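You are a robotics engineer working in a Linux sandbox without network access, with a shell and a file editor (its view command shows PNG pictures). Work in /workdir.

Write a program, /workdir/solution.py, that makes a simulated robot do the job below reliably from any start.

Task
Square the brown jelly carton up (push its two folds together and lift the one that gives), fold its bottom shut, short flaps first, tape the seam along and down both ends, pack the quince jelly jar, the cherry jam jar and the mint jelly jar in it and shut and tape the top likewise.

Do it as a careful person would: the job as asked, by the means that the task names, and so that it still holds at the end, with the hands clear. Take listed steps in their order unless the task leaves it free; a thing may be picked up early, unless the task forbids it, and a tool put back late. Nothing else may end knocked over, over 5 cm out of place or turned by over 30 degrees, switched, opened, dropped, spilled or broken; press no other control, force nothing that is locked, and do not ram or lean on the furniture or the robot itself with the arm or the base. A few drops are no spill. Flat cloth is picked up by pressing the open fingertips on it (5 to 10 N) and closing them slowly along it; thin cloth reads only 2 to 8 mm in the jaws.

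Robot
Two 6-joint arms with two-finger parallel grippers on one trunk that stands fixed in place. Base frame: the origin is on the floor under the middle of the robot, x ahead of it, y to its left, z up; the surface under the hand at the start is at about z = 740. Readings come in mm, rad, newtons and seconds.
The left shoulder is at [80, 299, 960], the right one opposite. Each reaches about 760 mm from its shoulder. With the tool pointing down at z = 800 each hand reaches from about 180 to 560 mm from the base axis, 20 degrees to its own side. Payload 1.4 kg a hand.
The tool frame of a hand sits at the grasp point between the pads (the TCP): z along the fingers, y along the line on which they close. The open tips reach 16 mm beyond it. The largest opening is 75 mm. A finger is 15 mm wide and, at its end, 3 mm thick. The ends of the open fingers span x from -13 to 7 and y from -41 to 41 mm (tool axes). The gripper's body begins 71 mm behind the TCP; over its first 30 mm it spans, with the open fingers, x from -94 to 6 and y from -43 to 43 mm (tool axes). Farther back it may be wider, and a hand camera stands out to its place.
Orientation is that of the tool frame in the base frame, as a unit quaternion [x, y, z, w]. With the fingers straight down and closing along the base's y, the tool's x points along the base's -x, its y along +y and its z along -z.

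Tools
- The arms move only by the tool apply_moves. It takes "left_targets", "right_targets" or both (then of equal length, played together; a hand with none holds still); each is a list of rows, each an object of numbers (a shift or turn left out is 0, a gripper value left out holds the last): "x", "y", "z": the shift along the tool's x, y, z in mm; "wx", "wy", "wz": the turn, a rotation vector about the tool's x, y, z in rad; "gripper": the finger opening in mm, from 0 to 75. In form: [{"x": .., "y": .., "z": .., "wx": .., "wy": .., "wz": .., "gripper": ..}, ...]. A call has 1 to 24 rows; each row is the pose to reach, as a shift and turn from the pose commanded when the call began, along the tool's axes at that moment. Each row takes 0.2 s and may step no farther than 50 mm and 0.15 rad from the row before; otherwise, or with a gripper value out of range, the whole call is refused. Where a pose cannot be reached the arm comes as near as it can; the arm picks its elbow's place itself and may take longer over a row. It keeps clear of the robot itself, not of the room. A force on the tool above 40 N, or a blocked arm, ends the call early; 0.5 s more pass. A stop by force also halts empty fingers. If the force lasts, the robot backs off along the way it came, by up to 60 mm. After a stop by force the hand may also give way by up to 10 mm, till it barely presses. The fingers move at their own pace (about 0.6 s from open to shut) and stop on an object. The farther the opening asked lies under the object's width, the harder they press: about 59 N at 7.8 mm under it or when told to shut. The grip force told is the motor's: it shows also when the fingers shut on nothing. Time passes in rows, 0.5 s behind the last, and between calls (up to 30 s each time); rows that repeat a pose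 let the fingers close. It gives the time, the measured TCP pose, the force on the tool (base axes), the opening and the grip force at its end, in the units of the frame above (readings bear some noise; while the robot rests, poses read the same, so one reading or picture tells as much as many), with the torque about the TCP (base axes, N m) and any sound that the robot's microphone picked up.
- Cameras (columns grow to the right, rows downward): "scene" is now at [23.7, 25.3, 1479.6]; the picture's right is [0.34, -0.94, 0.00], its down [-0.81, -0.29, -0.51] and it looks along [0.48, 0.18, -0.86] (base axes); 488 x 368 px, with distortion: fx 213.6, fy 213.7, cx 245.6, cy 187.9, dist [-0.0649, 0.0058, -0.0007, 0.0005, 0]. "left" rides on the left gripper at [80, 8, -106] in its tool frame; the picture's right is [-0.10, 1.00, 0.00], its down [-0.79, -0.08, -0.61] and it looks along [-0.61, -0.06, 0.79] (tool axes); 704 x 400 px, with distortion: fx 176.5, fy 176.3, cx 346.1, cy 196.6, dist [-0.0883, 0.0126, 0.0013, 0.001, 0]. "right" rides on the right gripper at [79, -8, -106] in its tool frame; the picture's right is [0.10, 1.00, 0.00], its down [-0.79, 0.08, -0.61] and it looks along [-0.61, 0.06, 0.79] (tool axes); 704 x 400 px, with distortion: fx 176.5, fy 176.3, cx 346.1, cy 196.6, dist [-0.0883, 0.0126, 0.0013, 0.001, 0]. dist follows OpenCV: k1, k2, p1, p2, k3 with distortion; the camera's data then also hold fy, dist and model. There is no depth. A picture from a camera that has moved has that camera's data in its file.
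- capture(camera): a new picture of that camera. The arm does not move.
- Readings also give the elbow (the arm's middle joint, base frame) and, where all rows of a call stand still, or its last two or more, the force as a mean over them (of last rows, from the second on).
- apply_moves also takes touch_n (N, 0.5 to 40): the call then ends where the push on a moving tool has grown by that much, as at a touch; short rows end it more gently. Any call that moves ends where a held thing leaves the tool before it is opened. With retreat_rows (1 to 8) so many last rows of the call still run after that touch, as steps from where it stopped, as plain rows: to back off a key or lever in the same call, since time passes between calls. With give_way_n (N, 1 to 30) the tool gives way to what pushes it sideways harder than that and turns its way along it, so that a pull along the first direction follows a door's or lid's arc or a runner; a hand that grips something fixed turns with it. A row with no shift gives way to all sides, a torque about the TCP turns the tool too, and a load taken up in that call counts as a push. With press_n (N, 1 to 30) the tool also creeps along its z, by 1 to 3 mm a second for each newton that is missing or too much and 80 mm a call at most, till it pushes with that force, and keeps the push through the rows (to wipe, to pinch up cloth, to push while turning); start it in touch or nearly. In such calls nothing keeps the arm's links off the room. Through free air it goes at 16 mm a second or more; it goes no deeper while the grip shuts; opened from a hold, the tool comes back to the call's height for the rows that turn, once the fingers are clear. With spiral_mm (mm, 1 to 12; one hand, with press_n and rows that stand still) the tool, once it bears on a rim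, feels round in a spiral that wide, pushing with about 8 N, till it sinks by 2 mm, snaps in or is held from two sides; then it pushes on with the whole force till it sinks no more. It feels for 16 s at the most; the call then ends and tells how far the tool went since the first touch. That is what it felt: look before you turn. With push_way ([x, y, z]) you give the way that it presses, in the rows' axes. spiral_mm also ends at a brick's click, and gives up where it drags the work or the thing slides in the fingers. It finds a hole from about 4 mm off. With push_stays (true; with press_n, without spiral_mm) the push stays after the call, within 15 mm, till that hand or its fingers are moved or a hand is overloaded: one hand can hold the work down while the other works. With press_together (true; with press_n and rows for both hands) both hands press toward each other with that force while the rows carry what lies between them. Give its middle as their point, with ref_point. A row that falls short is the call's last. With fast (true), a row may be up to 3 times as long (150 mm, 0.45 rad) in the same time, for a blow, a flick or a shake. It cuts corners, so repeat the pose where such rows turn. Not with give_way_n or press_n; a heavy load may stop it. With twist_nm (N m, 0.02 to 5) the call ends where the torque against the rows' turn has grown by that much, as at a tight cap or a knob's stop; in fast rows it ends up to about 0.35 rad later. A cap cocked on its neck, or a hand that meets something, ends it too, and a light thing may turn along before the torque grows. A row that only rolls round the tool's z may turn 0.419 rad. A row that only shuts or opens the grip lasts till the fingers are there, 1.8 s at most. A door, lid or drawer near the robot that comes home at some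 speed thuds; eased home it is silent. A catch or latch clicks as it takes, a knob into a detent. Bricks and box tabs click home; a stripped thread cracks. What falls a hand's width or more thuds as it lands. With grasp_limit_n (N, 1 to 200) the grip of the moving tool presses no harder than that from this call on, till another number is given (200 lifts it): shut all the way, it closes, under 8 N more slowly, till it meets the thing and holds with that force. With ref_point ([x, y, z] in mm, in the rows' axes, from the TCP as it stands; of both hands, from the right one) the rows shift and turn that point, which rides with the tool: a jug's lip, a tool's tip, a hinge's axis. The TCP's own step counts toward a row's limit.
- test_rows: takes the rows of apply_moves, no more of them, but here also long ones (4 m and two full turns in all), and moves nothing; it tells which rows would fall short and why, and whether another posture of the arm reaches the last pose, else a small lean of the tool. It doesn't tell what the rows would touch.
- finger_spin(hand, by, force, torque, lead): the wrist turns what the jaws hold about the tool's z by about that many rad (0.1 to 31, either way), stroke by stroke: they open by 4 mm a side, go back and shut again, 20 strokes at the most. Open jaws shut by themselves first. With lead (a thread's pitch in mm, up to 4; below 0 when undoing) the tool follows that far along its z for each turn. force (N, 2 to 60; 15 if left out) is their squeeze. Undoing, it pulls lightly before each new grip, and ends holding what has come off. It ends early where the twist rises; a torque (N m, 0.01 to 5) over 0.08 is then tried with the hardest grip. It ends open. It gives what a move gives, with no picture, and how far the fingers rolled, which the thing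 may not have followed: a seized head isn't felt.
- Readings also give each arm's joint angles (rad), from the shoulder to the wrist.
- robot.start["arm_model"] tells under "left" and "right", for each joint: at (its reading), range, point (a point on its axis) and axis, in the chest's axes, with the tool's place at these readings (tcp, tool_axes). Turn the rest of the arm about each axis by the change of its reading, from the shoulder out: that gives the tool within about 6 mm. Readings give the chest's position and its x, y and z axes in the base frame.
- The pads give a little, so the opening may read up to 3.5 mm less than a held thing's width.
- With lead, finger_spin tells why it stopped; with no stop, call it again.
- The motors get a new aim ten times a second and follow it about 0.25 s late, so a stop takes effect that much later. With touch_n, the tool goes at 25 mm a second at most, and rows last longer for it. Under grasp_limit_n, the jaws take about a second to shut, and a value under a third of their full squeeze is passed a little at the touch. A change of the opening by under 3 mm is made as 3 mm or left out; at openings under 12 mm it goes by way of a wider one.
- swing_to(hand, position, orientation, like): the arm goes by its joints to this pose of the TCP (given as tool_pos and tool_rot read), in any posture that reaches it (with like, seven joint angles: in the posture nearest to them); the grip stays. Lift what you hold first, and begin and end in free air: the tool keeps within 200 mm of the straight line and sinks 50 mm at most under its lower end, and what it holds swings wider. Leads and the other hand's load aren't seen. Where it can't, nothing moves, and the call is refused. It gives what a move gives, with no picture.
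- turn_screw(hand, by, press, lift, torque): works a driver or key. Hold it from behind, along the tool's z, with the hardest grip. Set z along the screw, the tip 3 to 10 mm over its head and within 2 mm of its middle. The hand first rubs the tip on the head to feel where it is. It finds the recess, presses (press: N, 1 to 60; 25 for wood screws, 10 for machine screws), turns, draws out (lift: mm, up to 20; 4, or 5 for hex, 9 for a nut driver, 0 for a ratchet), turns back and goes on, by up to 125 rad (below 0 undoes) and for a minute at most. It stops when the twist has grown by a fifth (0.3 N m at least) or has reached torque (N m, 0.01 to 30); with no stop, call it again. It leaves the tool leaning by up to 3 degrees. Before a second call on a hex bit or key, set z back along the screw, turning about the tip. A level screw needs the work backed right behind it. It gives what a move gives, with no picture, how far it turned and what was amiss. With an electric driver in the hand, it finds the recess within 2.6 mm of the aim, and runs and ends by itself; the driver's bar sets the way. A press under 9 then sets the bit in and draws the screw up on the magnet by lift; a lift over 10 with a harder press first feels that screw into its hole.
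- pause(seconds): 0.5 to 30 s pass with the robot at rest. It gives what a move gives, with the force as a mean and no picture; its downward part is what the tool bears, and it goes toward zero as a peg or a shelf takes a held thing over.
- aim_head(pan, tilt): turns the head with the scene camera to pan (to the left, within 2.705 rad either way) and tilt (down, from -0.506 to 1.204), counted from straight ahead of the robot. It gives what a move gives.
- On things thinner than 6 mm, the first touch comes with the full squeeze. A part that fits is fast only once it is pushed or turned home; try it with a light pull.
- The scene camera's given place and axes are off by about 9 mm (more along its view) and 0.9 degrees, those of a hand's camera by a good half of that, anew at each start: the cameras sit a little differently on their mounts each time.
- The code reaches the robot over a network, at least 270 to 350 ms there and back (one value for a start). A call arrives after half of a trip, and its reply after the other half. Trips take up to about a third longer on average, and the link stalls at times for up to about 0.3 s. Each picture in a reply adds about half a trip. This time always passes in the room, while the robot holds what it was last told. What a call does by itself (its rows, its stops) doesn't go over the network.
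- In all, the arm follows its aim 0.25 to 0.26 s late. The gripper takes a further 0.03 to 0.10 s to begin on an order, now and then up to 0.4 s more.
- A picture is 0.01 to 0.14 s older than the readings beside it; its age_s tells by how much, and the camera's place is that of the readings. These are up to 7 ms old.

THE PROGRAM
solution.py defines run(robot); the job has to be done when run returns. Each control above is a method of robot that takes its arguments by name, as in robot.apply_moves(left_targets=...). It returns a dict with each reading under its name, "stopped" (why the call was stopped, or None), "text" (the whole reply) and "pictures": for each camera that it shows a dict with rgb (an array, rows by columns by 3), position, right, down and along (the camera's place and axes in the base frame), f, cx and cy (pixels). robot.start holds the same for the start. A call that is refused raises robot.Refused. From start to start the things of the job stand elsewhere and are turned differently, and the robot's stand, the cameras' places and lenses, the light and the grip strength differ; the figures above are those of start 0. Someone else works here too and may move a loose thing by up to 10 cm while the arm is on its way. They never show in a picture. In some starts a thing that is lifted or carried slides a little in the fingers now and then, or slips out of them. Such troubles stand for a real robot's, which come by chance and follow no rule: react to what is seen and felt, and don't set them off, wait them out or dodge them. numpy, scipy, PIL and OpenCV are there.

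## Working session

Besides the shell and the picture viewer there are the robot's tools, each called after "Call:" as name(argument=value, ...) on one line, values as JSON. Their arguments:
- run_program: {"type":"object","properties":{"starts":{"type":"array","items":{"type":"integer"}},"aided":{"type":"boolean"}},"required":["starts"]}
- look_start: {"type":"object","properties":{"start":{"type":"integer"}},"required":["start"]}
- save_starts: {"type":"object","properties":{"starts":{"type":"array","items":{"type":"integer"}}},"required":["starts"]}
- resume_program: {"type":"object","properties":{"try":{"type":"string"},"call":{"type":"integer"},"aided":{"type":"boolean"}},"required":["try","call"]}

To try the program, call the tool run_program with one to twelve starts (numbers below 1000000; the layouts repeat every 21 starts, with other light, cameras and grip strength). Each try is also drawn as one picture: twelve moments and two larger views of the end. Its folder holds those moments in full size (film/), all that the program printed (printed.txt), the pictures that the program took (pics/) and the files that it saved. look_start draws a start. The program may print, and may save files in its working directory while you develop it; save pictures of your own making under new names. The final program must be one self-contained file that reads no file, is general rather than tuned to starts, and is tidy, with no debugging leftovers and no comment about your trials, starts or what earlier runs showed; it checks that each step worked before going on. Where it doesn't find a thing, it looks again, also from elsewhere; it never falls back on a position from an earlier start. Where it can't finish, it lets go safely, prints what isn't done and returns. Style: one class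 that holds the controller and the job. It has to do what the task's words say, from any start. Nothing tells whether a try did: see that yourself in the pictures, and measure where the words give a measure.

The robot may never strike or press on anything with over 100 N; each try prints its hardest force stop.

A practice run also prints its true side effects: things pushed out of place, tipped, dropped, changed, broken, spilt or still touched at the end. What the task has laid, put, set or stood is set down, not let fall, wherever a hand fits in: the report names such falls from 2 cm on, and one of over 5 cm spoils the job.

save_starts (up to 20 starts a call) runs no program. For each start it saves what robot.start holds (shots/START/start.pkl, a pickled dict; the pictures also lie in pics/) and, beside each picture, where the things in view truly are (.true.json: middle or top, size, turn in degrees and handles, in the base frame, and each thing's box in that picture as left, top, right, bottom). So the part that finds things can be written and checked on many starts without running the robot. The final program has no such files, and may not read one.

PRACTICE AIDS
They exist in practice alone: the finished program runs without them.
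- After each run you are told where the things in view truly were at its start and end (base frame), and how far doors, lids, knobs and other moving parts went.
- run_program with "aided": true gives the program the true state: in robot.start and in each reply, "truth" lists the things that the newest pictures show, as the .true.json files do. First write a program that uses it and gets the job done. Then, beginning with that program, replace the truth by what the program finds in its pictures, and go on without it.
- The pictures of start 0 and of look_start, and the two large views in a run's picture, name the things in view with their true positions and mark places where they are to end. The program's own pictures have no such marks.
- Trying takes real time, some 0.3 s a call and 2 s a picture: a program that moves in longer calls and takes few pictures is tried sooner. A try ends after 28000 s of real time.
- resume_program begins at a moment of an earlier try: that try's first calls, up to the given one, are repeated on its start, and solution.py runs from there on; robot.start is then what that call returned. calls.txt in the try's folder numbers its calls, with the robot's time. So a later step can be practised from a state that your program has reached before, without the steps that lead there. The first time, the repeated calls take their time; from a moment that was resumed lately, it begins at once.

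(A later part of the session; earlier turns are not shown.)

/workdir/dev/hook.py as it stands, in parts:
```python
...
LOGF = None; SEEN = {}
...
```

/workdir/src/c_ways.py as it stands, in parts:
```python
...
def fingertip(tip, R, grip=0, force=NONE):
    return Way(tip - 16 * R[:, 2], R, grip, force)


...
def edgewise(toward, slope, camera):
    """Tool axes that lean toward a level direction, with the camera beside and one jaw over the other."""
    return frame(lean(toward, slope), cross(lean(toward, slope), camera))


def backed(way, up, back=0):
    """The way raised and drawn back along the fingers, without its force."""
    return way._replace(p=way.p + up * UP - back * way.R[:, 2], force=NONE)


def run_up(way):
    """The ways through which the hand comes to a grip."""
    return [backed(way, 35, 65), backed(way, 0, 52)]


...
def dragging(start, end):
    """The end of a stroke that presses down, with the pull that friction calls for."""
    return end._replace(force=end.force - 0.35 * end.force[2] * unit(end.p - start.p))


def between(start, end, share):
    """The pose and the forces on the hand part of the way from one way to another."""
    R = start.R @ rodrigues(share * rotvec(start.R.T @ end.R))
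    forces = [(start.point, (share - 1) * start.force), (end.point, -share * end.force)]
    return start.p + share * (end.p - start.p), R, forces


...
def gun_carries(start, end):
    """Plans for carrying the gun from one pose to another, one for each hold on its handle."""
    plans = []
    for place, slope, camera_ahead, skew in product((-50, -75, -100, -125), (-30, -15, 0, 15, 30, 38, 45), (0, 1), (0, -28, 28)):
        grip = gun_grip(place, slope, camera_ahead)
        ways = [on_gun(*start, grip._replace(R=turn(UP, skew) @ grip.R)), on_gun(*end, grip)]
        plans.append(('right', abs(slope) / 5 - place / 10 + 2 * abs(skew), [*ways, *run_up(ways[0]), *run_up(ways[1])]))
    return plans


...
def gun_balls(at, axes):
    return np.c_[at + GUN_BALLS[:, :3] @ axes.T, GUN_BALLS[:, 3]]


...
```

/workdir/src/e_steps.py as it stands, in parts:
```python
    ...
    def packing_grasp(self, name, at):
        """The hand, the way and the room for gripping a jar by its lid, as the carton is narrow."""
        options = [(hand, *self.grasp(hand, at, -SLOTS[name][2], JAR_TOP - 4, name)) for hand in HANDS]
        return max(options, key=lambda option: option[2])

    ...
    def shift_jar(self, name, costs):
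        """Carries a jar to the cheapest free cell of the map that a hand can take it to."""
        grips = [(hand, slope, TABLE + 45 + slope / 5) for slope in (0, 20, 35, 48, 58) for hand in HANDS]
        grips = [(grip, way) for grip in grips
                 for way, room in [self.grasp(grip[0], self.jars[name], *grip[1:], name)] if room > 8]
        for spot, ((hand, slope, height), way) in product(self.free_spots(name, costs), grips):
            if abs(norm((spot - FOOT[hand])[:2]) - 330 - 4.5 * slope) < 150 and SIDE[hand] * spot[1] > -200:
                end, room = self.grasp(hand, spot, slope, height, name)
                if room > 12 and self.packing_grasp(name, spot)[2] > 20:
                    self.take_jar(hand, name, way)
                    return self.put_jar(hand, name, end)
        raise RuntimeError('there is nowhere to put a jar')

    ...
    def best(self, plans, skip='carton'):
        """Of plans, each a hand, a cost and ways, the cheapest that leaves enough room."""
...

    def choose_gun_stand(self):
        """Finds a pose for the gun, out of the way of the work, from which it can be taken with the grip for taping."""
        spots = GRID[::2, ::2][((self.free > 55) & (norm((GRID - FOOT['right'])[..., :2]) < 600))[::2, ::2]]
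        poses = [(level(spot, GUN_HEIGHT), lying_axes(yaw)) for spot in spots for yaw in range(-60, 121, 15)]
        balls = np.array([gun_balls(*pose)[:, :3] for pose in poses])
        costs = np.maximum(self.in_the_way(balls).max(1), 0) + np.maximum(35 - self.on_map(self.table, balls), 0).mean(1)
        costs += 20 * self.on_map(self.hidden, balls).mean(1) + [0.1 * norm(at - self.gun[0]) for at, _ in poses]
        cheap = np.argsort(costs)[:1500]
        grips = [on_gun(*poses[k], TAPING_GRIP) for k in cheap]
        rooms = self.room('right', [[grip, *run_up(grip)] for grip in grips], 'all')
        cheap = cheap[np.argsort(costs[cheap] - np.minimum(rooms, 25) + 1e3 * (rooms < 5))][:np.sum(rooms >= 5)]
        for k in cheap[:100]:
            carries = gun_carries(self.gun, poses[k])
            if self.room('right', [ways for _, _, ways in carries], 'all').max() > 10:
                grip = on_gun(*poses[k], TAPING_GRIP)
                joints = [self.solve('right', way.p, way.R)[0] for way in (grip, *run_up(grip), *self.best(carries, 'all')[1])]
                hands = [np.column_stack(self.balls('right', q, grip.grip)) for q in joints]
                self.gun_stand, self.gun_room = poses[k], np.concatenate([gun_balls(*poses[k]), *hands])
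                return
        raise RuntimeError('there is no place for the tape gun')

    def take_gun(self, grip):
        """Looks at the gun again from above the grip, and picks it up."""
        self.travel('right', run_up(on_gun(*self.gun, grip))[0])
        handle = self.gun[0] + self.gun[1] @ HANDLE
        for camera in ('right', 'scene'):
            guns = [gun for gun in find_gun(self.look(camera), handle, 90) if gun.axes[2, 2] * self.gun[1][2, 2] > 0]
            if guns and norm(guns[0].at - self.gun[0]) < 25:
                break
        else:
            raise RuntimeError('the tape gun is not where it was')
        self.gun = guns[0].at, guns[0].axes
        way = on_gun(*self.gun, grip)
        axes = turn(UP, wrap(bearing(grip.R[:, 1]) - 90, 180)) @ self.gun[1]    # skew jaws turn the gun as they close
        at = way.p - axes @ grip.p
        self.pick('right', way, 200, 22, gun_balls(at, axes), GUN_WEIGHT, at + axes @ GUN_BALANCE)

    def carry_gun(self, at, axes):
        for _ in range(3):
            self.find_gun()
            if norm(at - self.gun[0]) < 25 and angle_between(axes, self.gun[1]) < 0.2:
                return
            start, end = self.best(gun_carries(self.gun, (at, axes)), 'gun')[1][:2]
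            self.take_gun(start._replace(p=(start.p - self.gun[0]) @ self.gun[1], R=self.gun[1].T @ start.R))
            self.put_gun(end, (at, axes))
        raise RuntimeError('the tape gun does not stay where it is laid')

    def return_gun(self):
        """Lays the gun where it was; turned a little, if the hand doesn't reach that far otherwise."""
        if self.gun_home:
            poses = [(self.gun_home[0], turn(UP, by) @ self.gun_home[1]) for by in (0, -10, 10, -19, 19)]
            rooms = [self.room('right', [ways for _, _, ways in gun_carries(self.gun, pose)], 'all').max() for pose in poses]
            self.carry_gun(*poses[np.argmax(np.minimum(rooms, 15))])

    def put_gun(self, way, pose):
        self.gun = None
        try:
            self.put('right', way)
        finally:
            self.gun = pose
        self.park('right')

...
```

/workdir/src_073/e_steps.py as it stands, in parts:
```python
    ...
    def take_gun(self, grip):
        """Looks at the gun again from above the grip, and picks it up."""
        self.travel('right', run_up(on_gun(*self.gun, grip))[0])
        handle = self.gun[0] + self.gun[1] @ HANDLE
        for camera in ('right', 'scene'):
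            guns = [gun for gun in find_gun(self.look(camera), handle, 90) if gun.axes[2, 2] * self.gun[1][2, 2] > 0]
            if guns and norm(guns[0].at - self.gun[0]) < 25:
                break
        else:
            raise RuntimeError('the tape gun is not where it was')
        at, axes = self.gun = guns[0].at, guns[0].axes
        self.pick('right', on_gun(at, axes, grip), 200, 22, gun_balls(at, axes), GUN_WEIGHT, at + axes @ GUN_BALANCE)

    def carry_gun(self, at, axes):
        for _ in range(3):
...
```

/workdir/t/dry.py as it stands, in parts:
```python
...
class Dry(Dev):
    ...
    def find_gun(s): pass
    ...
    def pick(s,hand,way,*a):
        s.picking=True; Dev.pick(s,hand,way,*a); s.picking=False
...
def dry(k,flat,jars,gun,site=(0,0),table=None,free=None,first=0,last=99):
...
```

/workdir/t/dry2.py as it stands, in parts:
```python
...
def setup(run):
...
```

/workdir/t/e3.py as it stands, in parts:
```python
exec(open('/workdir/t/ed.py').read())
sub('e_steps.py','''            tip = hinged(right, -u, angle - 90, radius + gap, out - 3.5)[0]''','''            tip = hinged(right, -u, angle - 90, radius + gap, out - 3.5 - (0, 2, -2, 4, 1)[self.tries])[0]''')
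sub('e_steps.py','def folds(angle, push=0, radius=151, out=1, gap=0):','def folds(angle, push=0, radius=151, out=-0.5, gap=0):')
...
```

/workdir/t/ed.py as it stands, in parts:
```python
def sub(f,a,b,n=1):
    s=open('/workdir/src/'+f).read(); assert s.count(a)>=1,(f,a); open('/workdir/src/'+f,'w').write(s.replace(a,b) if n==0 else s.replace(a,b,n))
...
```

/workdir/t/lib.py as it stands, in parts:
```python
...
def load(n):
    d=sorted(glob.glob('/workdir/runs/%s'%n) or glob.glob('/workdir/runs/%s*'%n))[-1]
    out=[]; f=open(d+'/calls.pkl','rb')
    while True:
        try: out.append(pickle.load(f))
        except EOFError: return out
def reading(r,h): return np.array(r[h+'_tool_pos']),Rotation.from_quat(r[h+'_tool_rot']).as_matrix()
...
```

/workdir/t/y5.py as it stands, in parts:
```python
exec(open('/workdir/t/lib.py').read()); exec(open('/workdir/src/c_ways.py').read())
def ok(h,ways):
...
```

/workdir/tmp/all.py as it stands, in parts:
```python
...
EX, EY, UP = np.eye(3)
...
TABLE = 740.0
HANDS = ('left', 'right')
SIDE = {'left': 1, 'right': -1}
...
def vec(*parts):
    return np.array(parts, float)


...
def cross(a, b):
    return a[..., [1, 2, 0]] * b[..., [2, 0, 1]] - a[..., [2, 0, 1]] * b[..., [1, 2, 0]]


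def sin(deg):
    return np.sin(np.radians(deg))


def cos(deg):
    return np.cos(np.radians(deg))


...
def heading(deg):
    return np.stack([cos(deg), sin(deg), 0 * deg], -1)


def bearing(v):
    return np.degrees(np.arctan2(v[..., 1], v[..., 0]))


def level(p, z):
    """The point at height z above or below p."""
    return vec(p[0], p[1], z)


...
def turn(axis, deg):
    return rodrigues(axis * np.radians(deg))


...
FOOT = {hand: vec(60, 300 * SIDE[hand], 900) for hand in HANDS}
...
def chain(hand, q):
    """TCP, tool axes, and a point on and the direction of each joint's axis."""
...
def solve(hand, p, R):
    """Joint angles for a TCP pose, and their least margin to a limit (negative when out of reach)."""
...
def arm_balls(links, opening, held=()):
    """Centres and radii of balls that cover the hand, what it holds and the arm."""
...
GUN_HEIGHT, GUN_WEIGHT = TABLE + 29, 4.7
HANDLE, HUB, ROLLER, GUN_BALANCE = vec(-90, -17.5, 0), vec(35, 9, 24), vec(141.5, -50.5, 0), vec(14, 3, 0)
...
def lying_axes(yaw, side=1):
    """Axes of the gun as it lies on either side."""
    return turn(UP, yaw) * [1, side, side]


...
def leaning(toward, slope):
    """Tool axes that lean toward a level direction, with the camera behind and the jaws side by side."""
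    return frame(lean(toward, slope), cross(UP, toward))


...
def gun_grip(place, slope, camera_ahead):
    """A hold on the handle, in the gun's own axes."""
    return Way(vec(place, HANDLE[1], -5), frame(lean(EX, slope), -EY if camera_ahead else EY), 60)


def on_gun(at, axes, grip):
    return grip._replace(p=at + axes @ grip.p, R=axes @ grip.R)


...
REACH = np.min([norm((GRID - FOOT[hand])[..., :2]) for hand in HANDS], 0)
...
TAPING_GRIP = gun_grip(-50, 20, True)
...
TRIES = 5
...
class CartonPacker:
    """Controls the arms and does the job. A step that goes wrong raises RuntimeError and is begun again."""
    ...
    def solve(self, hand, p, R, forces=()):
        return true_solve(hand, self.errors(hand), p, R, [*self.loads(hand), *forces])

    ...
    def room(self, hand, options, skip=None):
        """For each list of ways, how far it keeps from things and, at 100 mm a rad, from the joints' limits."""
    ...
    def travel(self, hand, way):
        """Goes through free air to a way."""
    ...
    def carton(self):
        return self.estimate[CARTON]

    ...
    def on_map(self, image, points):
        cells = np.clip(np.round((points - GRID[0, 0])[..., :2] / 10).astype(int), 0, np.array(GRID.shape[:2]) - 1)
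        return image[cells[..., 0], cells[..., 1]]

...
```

```bash
cd /workdir && cat > t/q1.py <<'E'
import json,glob
for k in range(21):
    T={}
    for s in [k]+[n for n in range(500,560) if n%21==k]:
        for f in glob.glob('/workdir/shots/%d/pics/000_*.true.json'%s):
            for t in json.load(open(f))['things']: T.setdefault(t['name'],t)
    out=[]
    for n,t in T.items():
        c=t.get('centre') or t.get('top')
        if 'inside' in n or 'gun' in n or 'jar' in n: out.append('%s(%d,%d%s)'%(n.split()[0][:3],c[0],c[1],' y%d'%t['yaw'] if 'jar' not in n else ''))
    print(k,' '.join(out),'|',[n for n in T if not any(w in n for w in('carton','gun','jar'))])
E
python3 t/q1.py; cat t/m1.py; ls runs | tail -20
```

```text
0 qui(372,409) bro(494,92 y8) che(264,201) min(477,-93) blu(539,-306 y10) | []
1 qui(481,163) bro(476,-138 y-90) che(571,134) min(349,-183) | []
2 qui(328,112) bro(431,179 y-62) che(430,440) min(641,-50) | []
3 qui(329,-117) bro(461,-137 y-83) che(556,61) min(435,-468) | []
4 qui(346,211) bro(494,168 y-124) che(486,344) min(514,-170) | []
5 qui(434,376) bro(440,136 y-110) che(568,309) min(321,-145) | []
6 qui(517,249) bro(435,36 y-104) che(635,-6) min(336,-267) blu(539,-406 y10) | []
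7 qui(488,300) bro(430,1 y-58) che(666,246) min(383,-269) blu(539,-406 y10) | []
8 qui(499,202) bro(414,-8 y-112) che(639,112) min(588,-303) | []
9 qui(501,48) bro(521,-200 y-127) che(308,-180) min(299,-549) | []
10 qui(367,50) bro(463,188 y-62) che(517,378) min(451,-70) | []
11 qui(514,-2) bro(548,-180 y-152) che(689,-18) min(401,-95) blu(306,-527 y-35) | []
12 qui(760,237) bro(537,10 y163) che(544,261) min(490,-302) blu(589,-456 y10) | []
13 qui(332,233) bro(474,192 y-126) che(479,371) min(362,-189) | []
14 qui(594,201) bro(410,52 y-179) che(392,242) min(393,-243) blu(539,-406 y10) | []
15 qui(607,189) bro(457,-151 y-96) che(512,142) min(268,-332) | []
16 qui(440,344) bro(531,155 y179) che(648,319) min(526,-114) | []
17 qui(378,227) bro(477,42 y-94) che(695,165) min(485,-277) blu(539,-406 y10) | []
18 qui(640,177) bro(407,-49 y-75) che(465,223) min(316,-172) | []
19 qui(526,181) bro(506,-40 y-117) che(671,142) min(293,-161) | []
20 qui(413,246) bro(442,114 y-139) che(569,252) min(303,-209) | []
exec(open('/workdir/t/y1.py').read().split("if __name__")[0])
ims=[]
GRID = plan_view(vec(500, 0), 1000, 10, TABLE)[50:170]
for run in sys.argv[1:]:
    D=load(run); M=mounts(D[0][2]); st,n=pickle.load(open('runs/'+run+'/state_03.pkl','rb'))
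    m=[i for i in range(50,n+1) if D[i][0]=='capture' and D[i][1]['camera']=='scene'][-1]; last=[D[i][2] for i in range(m) if 'left_tool_pos' in D[i][2]][-1]
    v=view_of(D[m][2]['pictures']['scene'],'scene',last,M,st['estimate'])
    g=plan_view(vec(500,0),1000,2.5,TABLE)[200:677]; px=project(v,g)
    im=np.stack([sample(v.rgb[...,j].astype(np.float32),px) for j in (2,1,0)],-1).astype(np.uint8)
    for a,col in ((st['table']>0,(0,0,255)),(st['free']>50,(0,255,0))):
        cs=cv2.findContours(a.astype(np.uint8),cv2.RETR_LIST,cv2.CHAIN_APPROX_NONE)[0]; cv2.drawContours(im,[c*4 for c in cs],-1,col,1)
    for x in range(0,1200,200):
        for y in range(-800,801,200): cv2.circle(im,(int((y+1000)/2.5),int(x/2.5)),2,(255,255,0) if y else (255,0,255),-1)
    ims.append(im[::-1,::-1])
sheet(ims,2)
072_start30
072_start33
072_start34
072_start37
073_start21
073_start27
073_start28
073_start29
073_start35
073_start36
073_start38
073_start39
073_start40
073_start41
073_start45
073_start54
077_start11
077_start2
077_start45
078_start39
```

```bash
cd /workdir && cat > t/q2.py <<'E'
__name__='x'; src=open('/workdir/t/dry2.py').read().split("ims=[]")[0]; exec(src)
import pickle
for run in sys.argv[1:]:
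    S=setup(run); print(run,S.site,S.carton[:3],S.jars,S.gun[0],bearing(S.gun[1][:,0]),S.gun[1][2,2])
    pickle.dump(dict(site=S.site,carton=S.carton,jars=S.jars,gun=S.gun,table=S.table,free=S.free,hidden=S.hidden),open('/workdir/tmp/S_%s.pkl'%run,'wb'))
E
python3 t/q2.py 077_start11 077_start2; python3 t/m1.py 077_start11 077_start2; ls tmp/m.png
```

```text
077_start11 [ 40. -40.   0.] [ 498.7 -247.  -151.4] {'quince': array([508.8,   0.4, 812. ]), 'cherry': array([678.6,  -7.6, 812. ]), 'mint': array([397.6, -92.9, 812. ])} [ 308.6 -519.   769. ] -34.50000000000001 1.0
077_start2 [ 0. 20.  0.] [496.6 126.5 -62.5] {'quince': array([321.8, 108.5, 812. ]), 'cherry': array([422. , 431.9, 812. ]), 'mint': array([631.8, -56.1, 812. ])} [796.9 -53.  769. ] 57.0 1.0
tmp/m.png
```

View /workdir/tmp/m.png

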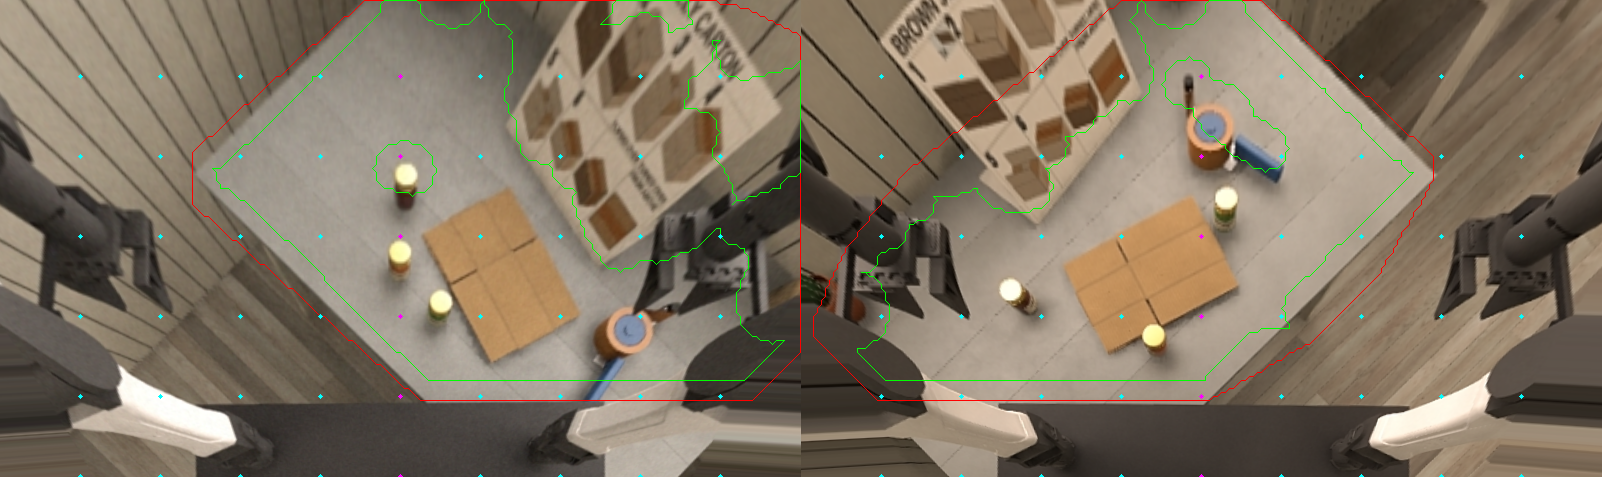

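```bash
cd /workdir && cat t/ed.py; cat > t/q3.py <<'E'
__name__='x'; exec(open('/workdir/t/dry.py').read())
S=pickle.load(open('/workdir/tmp/S_077_start2.pkl','rb'))
g=S['gun']
for place in (-50,-75,-100,-125,-135):
    print('place',place)
    for slope in (30,38,45,52,58,64):
        row=[]
        for ca in (0,1):
            for skew in (0,-15,-28,-40):
                grip=gun_grip(place,slope,ca); w=on_gun(*g,grip._replace(R=turn(UP,skew)@grip.R))
                q,m=solve('right',w.p,w.R); c,r=arm_balls(chain('right',q),60)
                row.append('%5.0f/%3.0f'%(100*m,(c[:,2]-r).min()-TABLE))
        print(slope,' '.join(row))
E
python3 t/q3.py; grep -h "pick right" runs/07[23]*/log.txt | cut -c1-150 | grep -i gun | head -5; grep -h "pick right" runs/073_start21/log.txt | cut -c1-200
```

```text
def sub(f,a,b,n=1):
    s=open('/workdir/src/'+f).read(); assert s.count(a)>=1,(f,a); open('/workdir/src/'+f,'w').write(s.replace(a,b) if n==0 else s.replace(a,b,n))
def between(f,a,b,new):
    s=open('/workdir/src/'+f).read(); i=s.index(a); j=s.index(b,i); open('/workdir/src/'+f,'w').write(s[:i]+new+s[j:])
place -50
30  -154/  1  -142/  2  -135/  2  -133/  2  -102/  7   -76/  7   -83/  7  -105/  7
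38  -130/  5  -113/  6  -105/  7  -101/  7   -86/ 10   -62/  9   -85/  9  -105/  8
45  -111/  9   -90/ 10   -79/ 10   -76/ 11   -73/  1   -65/ -1   -87/ -3  -105/ -3
52   -92/  3   -69/  3   -57/  3   -52/  3   -63/ -9   -69/-12   -89/-15  -106/-16
58   -78/ -9   -52/ -9   -39/-10   -35/-10   -57/-17   -74/-22   -91/-26  -106/-27
64   -65/-21   -39/-22   -25/-23   -20/-24   -57/-26   -79/-32   -94/-36  -106/-37
place -75
30  -137/  1  -124/  2  -118/  3  -115/  3   -87/  7   -59/  7   -81/  7  -102/  7
38  -114/  5   -96/  7   -87/  7   -83/  7   -71/  9   -59/  8   -82/  8  -103/  7
45   -94/  9   -73/ 10   -62/ 11   -57/ 11   -59/ -0   -62/ -3   -84/ -4  -103/ -5
52   -76/  2   -52/  3   -39/  3   -34/  3   -49/-10   -67/-15   -87/-16  -104/-16
58   -62/-10   -36/-10   -22/-10   -17/-11   -46/-20   -72/-25   -90/-27  -104/-27
64   -50/-22   -22/-24    -8/-25    -2/-25   -54/-29   -77/-36   -93/-37  -105/-37
place -100
30  -121/  2  -107/  3  -100/  4   -97/  4   -72/  7   -53/  7   -78/  7  -100/  7
38   -98/  6   -79/  7   -69/  8   -65/  8   -57/  9   -56/  8   -80/  7  -100/  6
45   -79/  9   -57/ 10   -45/ 11   -39/ 11   -45/ -1   -60/ -4   -82/ -5  -101/ -5
52   -61/  2   -36/  3   -22/  3   -16/  3   -36/-12   -64/-16   -85/-16  -102/-16
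58   -48/-10   -20/-11    -5/-11     1/-12   -43/-22   -69/-27   -88/-27  -103/-27
64   -35/-23    -6/-25     9/-25    16/-25   -51/-32   -75/-37   -91/-37  -104/-37
place -125
30  -105/  3   -91/  4   -83/  5   -80/  5   -58/  7   -50/  7   -75/  7   -97/  6
38   -83/  6   -63/  8   -53/  8   -48/  9   -43/  8   -53/  7   -77/  6   -98/  6
45   -64/  9   -41/ 10   -28/ 11   -22/ 11   -32/ -2   -57/ -5   -79/ -5   -99/ -5
52   -47/  2   -20/  3    -6/  2     1/  2   -32/-14   -62/-16   -83/-16  -100/-16
58   -34/-11    -5/-11    11/-12    18/-12   -39/-24   -67/-27   -86/-27  -101/-27
64   -22/-24     9/-25    25/-25    33/-25   -47/-34   -73/-37   -89/-37  -102/-37
place -135
30   -98/  3   -84/  4   -77/  5   -73/  5   -53/  7   -49/  7   -74/  7   -96/  6
38   -77/  7   -57/  8   -46/  9   -41/  9   -38/  8   -52/  6   -76/  6   -97/  6
45   -59/ 10   -35/ 11   -22/ 11   -15/ 11   -27/ -3   -55/ -5   -78/ -5   -98/ -5
52   -42/  2   -14/  2     1/  2     8/  2   -31/-14   -60/-16   -82/-16   -99/-16
58   -28/-11     1/-12    18/-12    25/-12   -37/-25   -66/-27   -85/-27  -100/-27
64   -16/-24    14/-25    32/-25    40/-25   -46/-35   -72/-37   -89/-37  -102/-37
  #95 pick right [477.8 -98.5 785. ] z [-0.0, 0.0, -1.0] | quin[377 525 776] cher[258 546 776] mint[477 -93 776] blue[ 539 -306  769]y10
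  #140 pick right [ 501.3 -333.9  764. ] z [0.63, 0.13, -0.77] | quin[377 525 776] cher[258 546 776] mint[ 344 -520  776] blue[ 539 -306  769]y10
  #286 pick right [ 571.6 -493.7  764. ] z [0.24, 0.24, -0.94] | mint[ 344 -520  776] blue[ 595 -445  769]y44
  #405 pick right [ 341.6 -518.9  808. ] z [0.0, -0.0, -1.0] | quin[272  30 783] cher[303 -18 783] mint[ 344 -520  776] blue[ 595 -446  769]y45
  #485 pick right [ 572.1 -494.4  764. ] z [0.24, 0.24, -0.94] | quin[402  69 783] cher[405  13 783] mint[464  19 779] blue[ 595 -446  769]y45
  #538 pick right [ 573.8 -494.9  764. ] z [0.44, 0.47, -0.77] | blue[ 597 -448  769]y44
```

```bash
cd /workdir && cp -r src src_078 && cat > tmp/e.py <<'E'
exec(open('/workdir/t/ed.py').read())
sub('e_steps.py',"if room > 12 and self.packing_grasp(name, spot)[2] > 20:","if room > 12 and (self.on_map(REACH, spot) > 470 or self.packing_grasp(name, spot)[2] > 20):")
sub('e_steps.py','''    def choose_gun_stand(self):
        """Finds a pose for the gun, out of the way of the work, from which it can be taken with the grip for taping."""
''','''    def carrying_room(self, start, end):
        return self.room('right', [ways for _, _, ways in gun_carries(start, end)], 'all').max()

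    def fetch_gun(self):
        """Draws a gun that lies too far off to be gripped nearer, with a fingertip on its handle."""
        for _ in range(3):
            self.find_gun()
            if self.carrying_room(self.gun, self.gun) > 10:
                return
            tip, plans = self.gun[0] + self.gun[1] @ (HANDLE - 25 * EX) + 15 * UP, []
            out = heading(bearing(tip - FOOT['right']))
            for slope, camera in product((55, 62, 70), (1, -1)):
                start, end = (fingertip(tip - pull * out, edgewise(out, slope, camera * cross(UP, out)), 0, -10 * UP)
                              for pull in (0, 110))
                plans.append(('right', slope / 2, [backed(start, 45), start, end, backed(end, 45)]))
            above, start, end, off = self.best(plans, 'gun')[1]
            self.travel('right', above)
            self.follow('right', backed(start, 0), start, dragging(start, end), end, backed(end, 0), off, step=10)
        raise RuntimeError('the tape gun does not come nearer')

    def choose_gun_stand(self):
        """Finds a pose for the gun, out of the way of the work, from which it can be taken with the grip for taping."""
        self.fetch_gun()
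''')
sub('e_steps.py','''            carries = gun_carries(self.gun, poses[k])
            if self.room('right', [ways for _, _, ways in carries], 'all').max() > 10:
                grip = on_gun(*poses[k], TAPING_GRIP)
                joints = [self.solve('right', way.p, way.R)[0] for way in (grip, *run_up(grip), *self.best(carries, 'all')[1])]
''','''            if self.carrying_room(self.gun, poses[k]) > 10:
                grip, carry = on_gun(*poses[k], TAPING_GRIP), self.best(gun_carries(self.gun, poses[k]), 'all')[1]
                joints = [self.solve('right', way.p, way.R)[0] for way in (grip, *run_up(grip), *carry)]
''')
between('e_steps.py','    def return_gun(self):','    def put_gun(','''    def return_gun(self):
        """Lays the gun where it was; a little nearer and turned, if the hand doesn't reach that far otherwise."""
        if self.gun_home:
            at, axes = self.gun_home
            poses = [(at - nearer * heading(bearing(at - FOOT['right'])), turn(UP, by) @ axes)
                     for nearer in (0, 15, 30) for by in (0, -10, 10, -19, 19)]
            self.carry_gun(*max(poses, key=lambda pose: min(self.carrying_room(self.gun, pose), 15)))

''')
sub('c_ways.py','''    plans = []
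    for place, slope, camera_ahead, skew in product((-50, -75, -100, -125), (-30, -15, 0, 15, 30, 38, 45), (0, 1), (0, -28, 28)):
        grip = gun_grip(place, slope, camera_ahead)
        ways = [on_gun(*start, grip._replace(R=turn(UP, skew) @ grip.R)), on_gun(*end, grip)]
        plans.append(('right', abs(slope) / 5 - place / 10 + 2 * abs(skew), [*ways, *run_up(ways[0]), *run_up(ways[1])]))
''','''    plans = []
    for place, slope, camera_ahead in product((-50, -75, -100, -125), (-30, -15, 0, 15, 30, 38, 45), (False, True)):
        ways = [on_gun(*pose, gun_grip(place, slope, camera_ahead)) for pose in (start, end)]
        plans.append(('right', abs(slope) / 5 - place / 10, [*ways, *run_up(ways[0]), *run_up(ways[1])]))
''')
between('e_steps.py','        way = on_gun(*self.gun, grip)\n','    def carry_gun','''        at, axes = self.gun
        self.pick('right', on_gun(at, axes, grip), 200, 22, gun_balls(at, axes), GUN_WEIGHT, at + axes @ GUN_BALANCE)

''')
sub('e_steps.py','''        self.gun = guns[0].at, guns[0].axes
        at, axes = self.gun
''','''        self.gun = at, axes = guns[0].at, guns[0].axes
''')
E
python3 tmp/e.py; cat > t/dry3.py <<'E'
__name__='x'; exec(open('/workdir/t/dry.py').read())
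QUIET=True
import io
def work(s,a,b): s.worst=(9,); s.index=-1; CartonPacker.work(s)
Dry.work=work; Dry.steps=CartonPacker.steps
f0=Dry.follow
def follow(s,hand,*ways,**k):
    f0(s,hand,*ways,**k)
    if s.index==3 and len(ways)==6:
        print('fetch',ways[1].p.round(),ways[1].R[:,2].round(2)); s.gun=(vec(730,-113,769),lying_axes(32))
Dry.follow=follow
for run in sys.argv[1:]:
    S=SimpleNamespace(**pickle.load(open('/workdir/tmp/S_%s.pkl'%run,'rb'))); LOGF=io.StringIO()
    J=dry(6,S.carton[:3],S.jars,(*S.gun[0][:2],bearing(S.gun[1][:,0])),S.site[:2],S.table,S.free)
    print('\n'.join(l[:200] for l in LOGF.getvalue().split('\n') if 'TROUBLE' in l or 'LIMIT' in l or 'pick' in l or 'release' in l)[:3000], 'time',round(J.reading['clock']),J.gun[0],bearing(J.gun[1][:,0]),flush=True)
E
(timeout 500 python3 t/dry3.py 077_start11 > tmp/o1.txt 2>&1 &  timeout 500 python3 t/dry3.py 077_start2 > tmp/o2.txt 2>&1; wait); cat tmp/o1.txt tmp/o2.txt
```

```text
stand (array([ 380., -560.,  769.]), np.float64(30.0))
Not done: make room (a pose is out of reach); lay the tape gun ready; calibrate there; square the carton up; turn it bottom up; fold the bottom's short flaps; shut and tape the bottom; turn the carton upright; pack the quince jar; pack the cherry jar; pack the mint jar; fold the top's short flaps; shut and tape the top
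  #4 pick right [397.6 -92.9 785. ] z [0.0, 0.0, -1.0] | 
  #10 release right [ 260. -380.  785.] width 52
  #16 pick left [508.8   0.4 792. ] z [0.48, -0.32, -0.82] | 
  #22 release left [660. 300. 792.] width 52
  #28 pick right [678.6  -7.6 796.6] z [0.77, 0.36, -0.53] | 
  #35 release right [ 480.  -700.   796.6] width 52
TROUBLE #46 a pose is out of reach ['slide:1554', 'approach:1577', 'travel:1055']
TROUBLE #47 a pose is out of reach ['slide:1554', 'approach:1577', 'travel:1055']
TROUBLE #48 a pose is out of reach ['slide:1554', 'approach:1577', 'travel:1055']
TROUBLE #49 a pose is out of reach ['slide:1554', 'approach:1577', 'travel:1055']
TROUBLE #50 a pose is out of reach ['slide:1554', 'approach:1577', 'travel:1055'] time 98 [ 308.6 -519.   769. ] -34.500000000000014
fetch [ 736. -162.  793.] [ 0.8  0.2 -0.6]
stand (array([ 640., -260.,  769.]), np.float64(60.0))
  #8 pick left [321.8 108.5 785. ] z [0.0, -0.0, -1.0] | 
  #14 release left [320. 560. 785.] width 52
  #21 pick left [422.  431.9 785. ] z [0.0, 0.0, -1.0] | 
  #27 release left [280. 660. 785.] width 52
  #33 pick left [631.8 -56.1 794.6] z [0.63, -0.39, -0.67] | 
  #39 release left [440.  540.  794.6] width 52
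  #59 pick right [ 675.7 -167.6  764. ] z [0.6, 0.37, -0.71] | 
  #65 release right [ 617.7 -333.7  764. ] width 22
  #137 pick right [ 630.2 -312.1  764. ] z [0.17, 0.3, -0.94] | 
  #171 release right [ 630.2 -312.1  764. ] width 22
  #201 pick left [320. 560. 808.] z [-0.17, 0.04, -0.98] | 
  #210 release left [269.  43. 814.] width 52
  #217 pick left [280. 660. 808.] z [-0.06, 0.03, -1.0] | 
  #227 release left [299.  -4. 814.] width 52
  #234 pick left [440. 540. 808.] z [0.0, -0.0, -1.0] | 
  #243 release left [349.  38. 811.] width 52
  #299 pick right [ 630.2 -312.1  764. ] z [0.17, 0.3, -0.94] | 
  #333 release right [ 630.2 -312.1  764. ] width 22
  #343 pick right [ 592.7 -377.   764. ] z [0.35, 0.61, -0.71] | 
  #349 release right [ 680.7 -153.3  764. ] width 22 time 821 [768.4 -62.5 769. ] 38.0
```

```bash
cd /workdir && cat > tmp/e.py <<'E'
exec(open('/workdir/t/ed.py').read())
between('e_steps.py','            if change[2]:\n','            first = {hand: ways[0]','''
            def stroke(place, R, opening, force):
                ways = [fingertip(level(state, TABLE + 9) + turn(UP, state[2]) @ place, R, opening, -force * UP)
                        for state in states]
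                return [backed(ways[0], above), *ways, backed(ways[-1], above)]

            if change[2]:
                place = vec(135 * sin(states[3, 2]), 105 * cos(states[3, 2]), 0)
                choices = [[(hand, 2 * slope, stroke(SIDE[hand] * place, leaning(EX, slope), 0, 7)) for slope in (11, 22, 33)]
                           for hand in HANDS]
            else:
                choices = [[(hand, abs(place) / 20 + slope / 5, stroke(place * EX, leaning(heading(toward), slope), 75, 12))
                            for hand, place, toward, slope in product(HANDS, (-100, 0, 100), range(0, 360, 30), (0, 15, 30))]]
            paths = {hand: ways[1:-1] for hand, ways in map(self.best, choices)}
''')
E
python3 tmp/e.py; (timeout 550 python3 t/dry3.py 077_start11 > tmp/o1.txt 2>&1 &  timeout 550 python3 t/dryall.py 0 12 14 > tmp/o2.txt 2>&1; wait); cat tmp/o1.txt tmp/o2.txt
```

```text
stand (array([ 380., -560.,  769.]), np.float64(30.0))
== 9 fold the bottom's short flaps 20s cpu 0.9 (np.float64(-48.35164817737516), 'right', array([ 347.3, -602.2,  781.2]))
Not done: turn it bottom up (a pose is out of reach); fold the bottom's short flaps; shut and tape the bottom; turn the carton upright; pack the quince jar; pack the cherry jar; pack the mint jar; fold the top's short flaps; shut and tape the top
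  #4 pick right [397.6 -92.9 785. ] z [0.0, 0.0, -1.0] | 
  #10 release right [ 260. -380.  785.] width 52
  #16 pick left [508.8   0.4 792. ] z [0.48, -0.32, -0.82] | 
  #22 release left [660. 300. 792.] width 52
  #28 pick right [678.6  -7.6 796.6] z [0.77, 0.36, -0.53] | 
  #35 release right [ 480.  -700.   796.6] width 52
  #55 pick right [ 257.5 -505.1  764. ] z [-0.21, 0.15, -0.97] | 
  #61 release right [ 345.4 -600.2  764. ] width 22
TROUBLE #97 a pose is out of reach ['stand_up:1683', 'tip_over:1671', 'move:958']
  LIMIT -0.09 right 3 [ 434.8 -167.6  913.7]
TROUBLE #105 a pose is out of reach ['stand_up:1683', 'tip_over:1671', 'move:958']
  LIMIT -0.09 right 3 [ 434.8 -167.6  913.7]
TROUBLE #113 a pose is out of reach ['stand_up:1683', 'tip_over:1671', 'move:958']
  LIMIT -0.09 right 3 [ 434.8 -167.6  913.7]
TROUBLE #121 a pose is out of reach ['stand_up:1683', 'tip_over:1671', 'move:958']
  LIMIT -0.09 right 3 [ 434.8 -167.6  913.7]
TROUBLE #129 a pose is out of reach ['stand_up:1683', 'tip_over:1671', 'move:958']
  LIMIT -0.09 right 3 [ 434.8 -167.6  913.7]
  #135 pick right [ 345.4 -600.2  764. ] z [-0.22, -0.13, -0.97] | 
  #141 release right [ 257.5 -505.1  764. ] width 22 time 343 [ 308.6 -519.   769. ] -34.500000000000014
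#### 0 [562.1 146.    8. ] {'quince': [372.0, 409.0], 'cherry': [264.0, 201.0], 'mint': [477.0, -93.0]} (539, -306) 10
stand (array([ 600., -440.,  769.]), np.float64(45.0))
 time 823
#### 12 [452.4 -10.1 163. ] {'quince': [760.0, 237.0], 'cherry': [544.0, 261.0], 'mint': [490.0, -302.0]} (539, -506) 10
stand (array([ 520., -520.,  769.]), np.float64(45.0))
 time 808
#### 14 [ 335.8    6.7 -179. ] {'quince': [594.0, 201.0], 'cherry': [392.0, 242.0], 'mint': [393.0, -243.0]} [539.0, -406.0, 769.0] 10.0
stand (array([ 580., -460.,  769.]), np.float64(45.0))
 time 822
```

```bash
cd /workdir && cat > t/dry4.py <<'E'
__name__='x'; exec(open('/workdir/t/dry.py').read())
QUIET=True
import io
def work(s,a,b): s.worst=(9,); s.index=-1; CartonPacker.work(s)
Dry.work=work; Dry.steps=CartonPacker.steps; TRIES=1
S=SimpleNamespace(**pickle.load(open('/workdir/tmp/S_077_start11.pkl','rb')))
for a in sys.argv[1:]:
    LOGF=io.StringIO(); site=eval(a); print('### site',site)
    J=dry(6,S.carton[:3],S.jars,(*S.gun[0][:2],bearing(S.gun[1][:,0])),site,S.table,S.free)
    print('\n'.join(l[:200] for l in LOGF.getvalue().split('\n') if 'TROUBLE' in l or 'LIMIT' in l or 'release' in l and 'width 52' in l)[:3000], 'time',round(J.reading['clock']),flush=True)
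E
(timeout 570 python3 t/dry4.py 20,-20 40,0 50,-10 > tmp/o1.txt 2>&1 &  timeout 570 python3 t/dry4.py 30,-10 40,-20 20,0 > tmp/o2.txt 2>&1; wait); cat tmp/o1.txt tmp/o2.txt | cut -c1-160
```

```text
### site (20, -20)
stand (array([ 360., -540.,  769.]), np.float64(30.0))
  #10 release right [ 240. -380.  785.] width 52
  #22 release left [640. 320. 792.] width 52
  #34 release right [ 500.  -640.   796.6] width 52
  LIMIT -0.01 right 3 [ 443.4 -113.3  934.4]
  #200 release left [520. 200. 792.] width 52
  #217 release left [289.   3. 814.] width 52
  #229 release right [ 420. -380.  789.] width 52
  #245 release right [319. -44. 814.] width 52
  #261 release right [369.  -2. 811.] width 52 time 846
### site (40, 0)
stand (array([ 360., -520.,  769.]), np.float64(30.0))
== 11 turn the carton upright 20s cpu 1.0 (np.float64(-48.349914652185774), 'right', array([ 327.2, -561.9,  780.2]))
Not done: shut and tape the bottom (a pose is out of reach); turn the carton upright; pack the quince jar; pack the cherry jar; pack the mint jar; fold the top'
  #10 release right [ 260. -380.  785.] width 52
  #22 release right [ 500. -620.  789.] width 52
  #34 release left [660.  340.  796.6] width 52
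TROUBLE #138 a pose is out of reach ['seal:1942', 'tape:1972', 'travel:1055'] time 332
### site (50, -10)
stand (array([ 360., -540.,  769.]), np.float64(45.0))
== 11 turn the carton upright 21s cpu 1.0 (np.float64(-48.3491845817431), 'right', array([ 338.9, -589.6,  780.5]))
Not done: shut and tape the bottom (a pose is out of reach); turn the carton upright; pack the quince jar; pack the cherry jar; pack the mint jar; fold the top'
  #10 release right [ 260. -380.  785.] width 52
  #22 release right [ 520. -600.  789.] width 52
  #35 release right [ 480.  -700.   796.6] width 52
  LIMIT -0.01 right 3 [ 443.2 -137.4  914.1]
TROUBLE #139 a pose is out of reach ['seal:1942', 'tape:1972', 'travel:1055'] time 338
### site (30, -10)
stand (array([ 360., -540.,  769.]), np.float64(45.0))
  #10 release right [ 260. -380.  785.] width 52
  #22 release right [ 520. -600.  789.] width 52
  #34 release left [660.  300.  796.6] width 52
  #201 release right [ 420. -380.  789.] width 52
  #217 release right [299.  13. 814.] width 52
  #229 release left [520. 200. 792.] width 52
  #246 release left [329. -34. 814.] width 52
  #262 release right [379.   8. 811.] width 52 time 849
### site (40, -20)
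stand (array([ 360., -540.,  769.]), np.float64(30.0))
== 11 turn the carton upright 20s cpu 0.9 (np.float64(-48.350389016635916), 'right', array([ 327.2, -582. ,  780.5]))
Not done: shut and tape the bottom (a pose is out of reach); turn the carton upright; pack the quince jar; pack the cherry jar; pack the mint jar; fold the top'
  #10 release right [ 260. -380.  785.] width 52
  #22 release right [ 500. -640.  789.] width 52
  #34 release left [660.  320.  796.6] width 52
  LIMIT -0.06 right 3 [ 433.3 -147.5  913.9]
  LIMIT -0.01 right 3 [ 434.2 -156.7  875. ]
TROUBLE #137 a pose is out of reach ['seal:1942', 'tape:1972', 'travel:1055'] time 330
### site (20, 0)
stand (array([ 360., -520.,  769.]), np.float64(30.0))
  #10 release right [ 240. -380.  785.] width 52
  #22 release right [ 500. -620.  789.] width 52
  #34 release left [640.  320.  796.6] width 52
  #201 release right [ 420. -380.  789.] width 52
  #217 release right [289.  23. 814.] width 52
  #229 release left [520. 200. 792.] width 52
  #246 release left [319. -24. 814.] width 52
  #262 release right [369.  18. 811.] width 52 time 851
```

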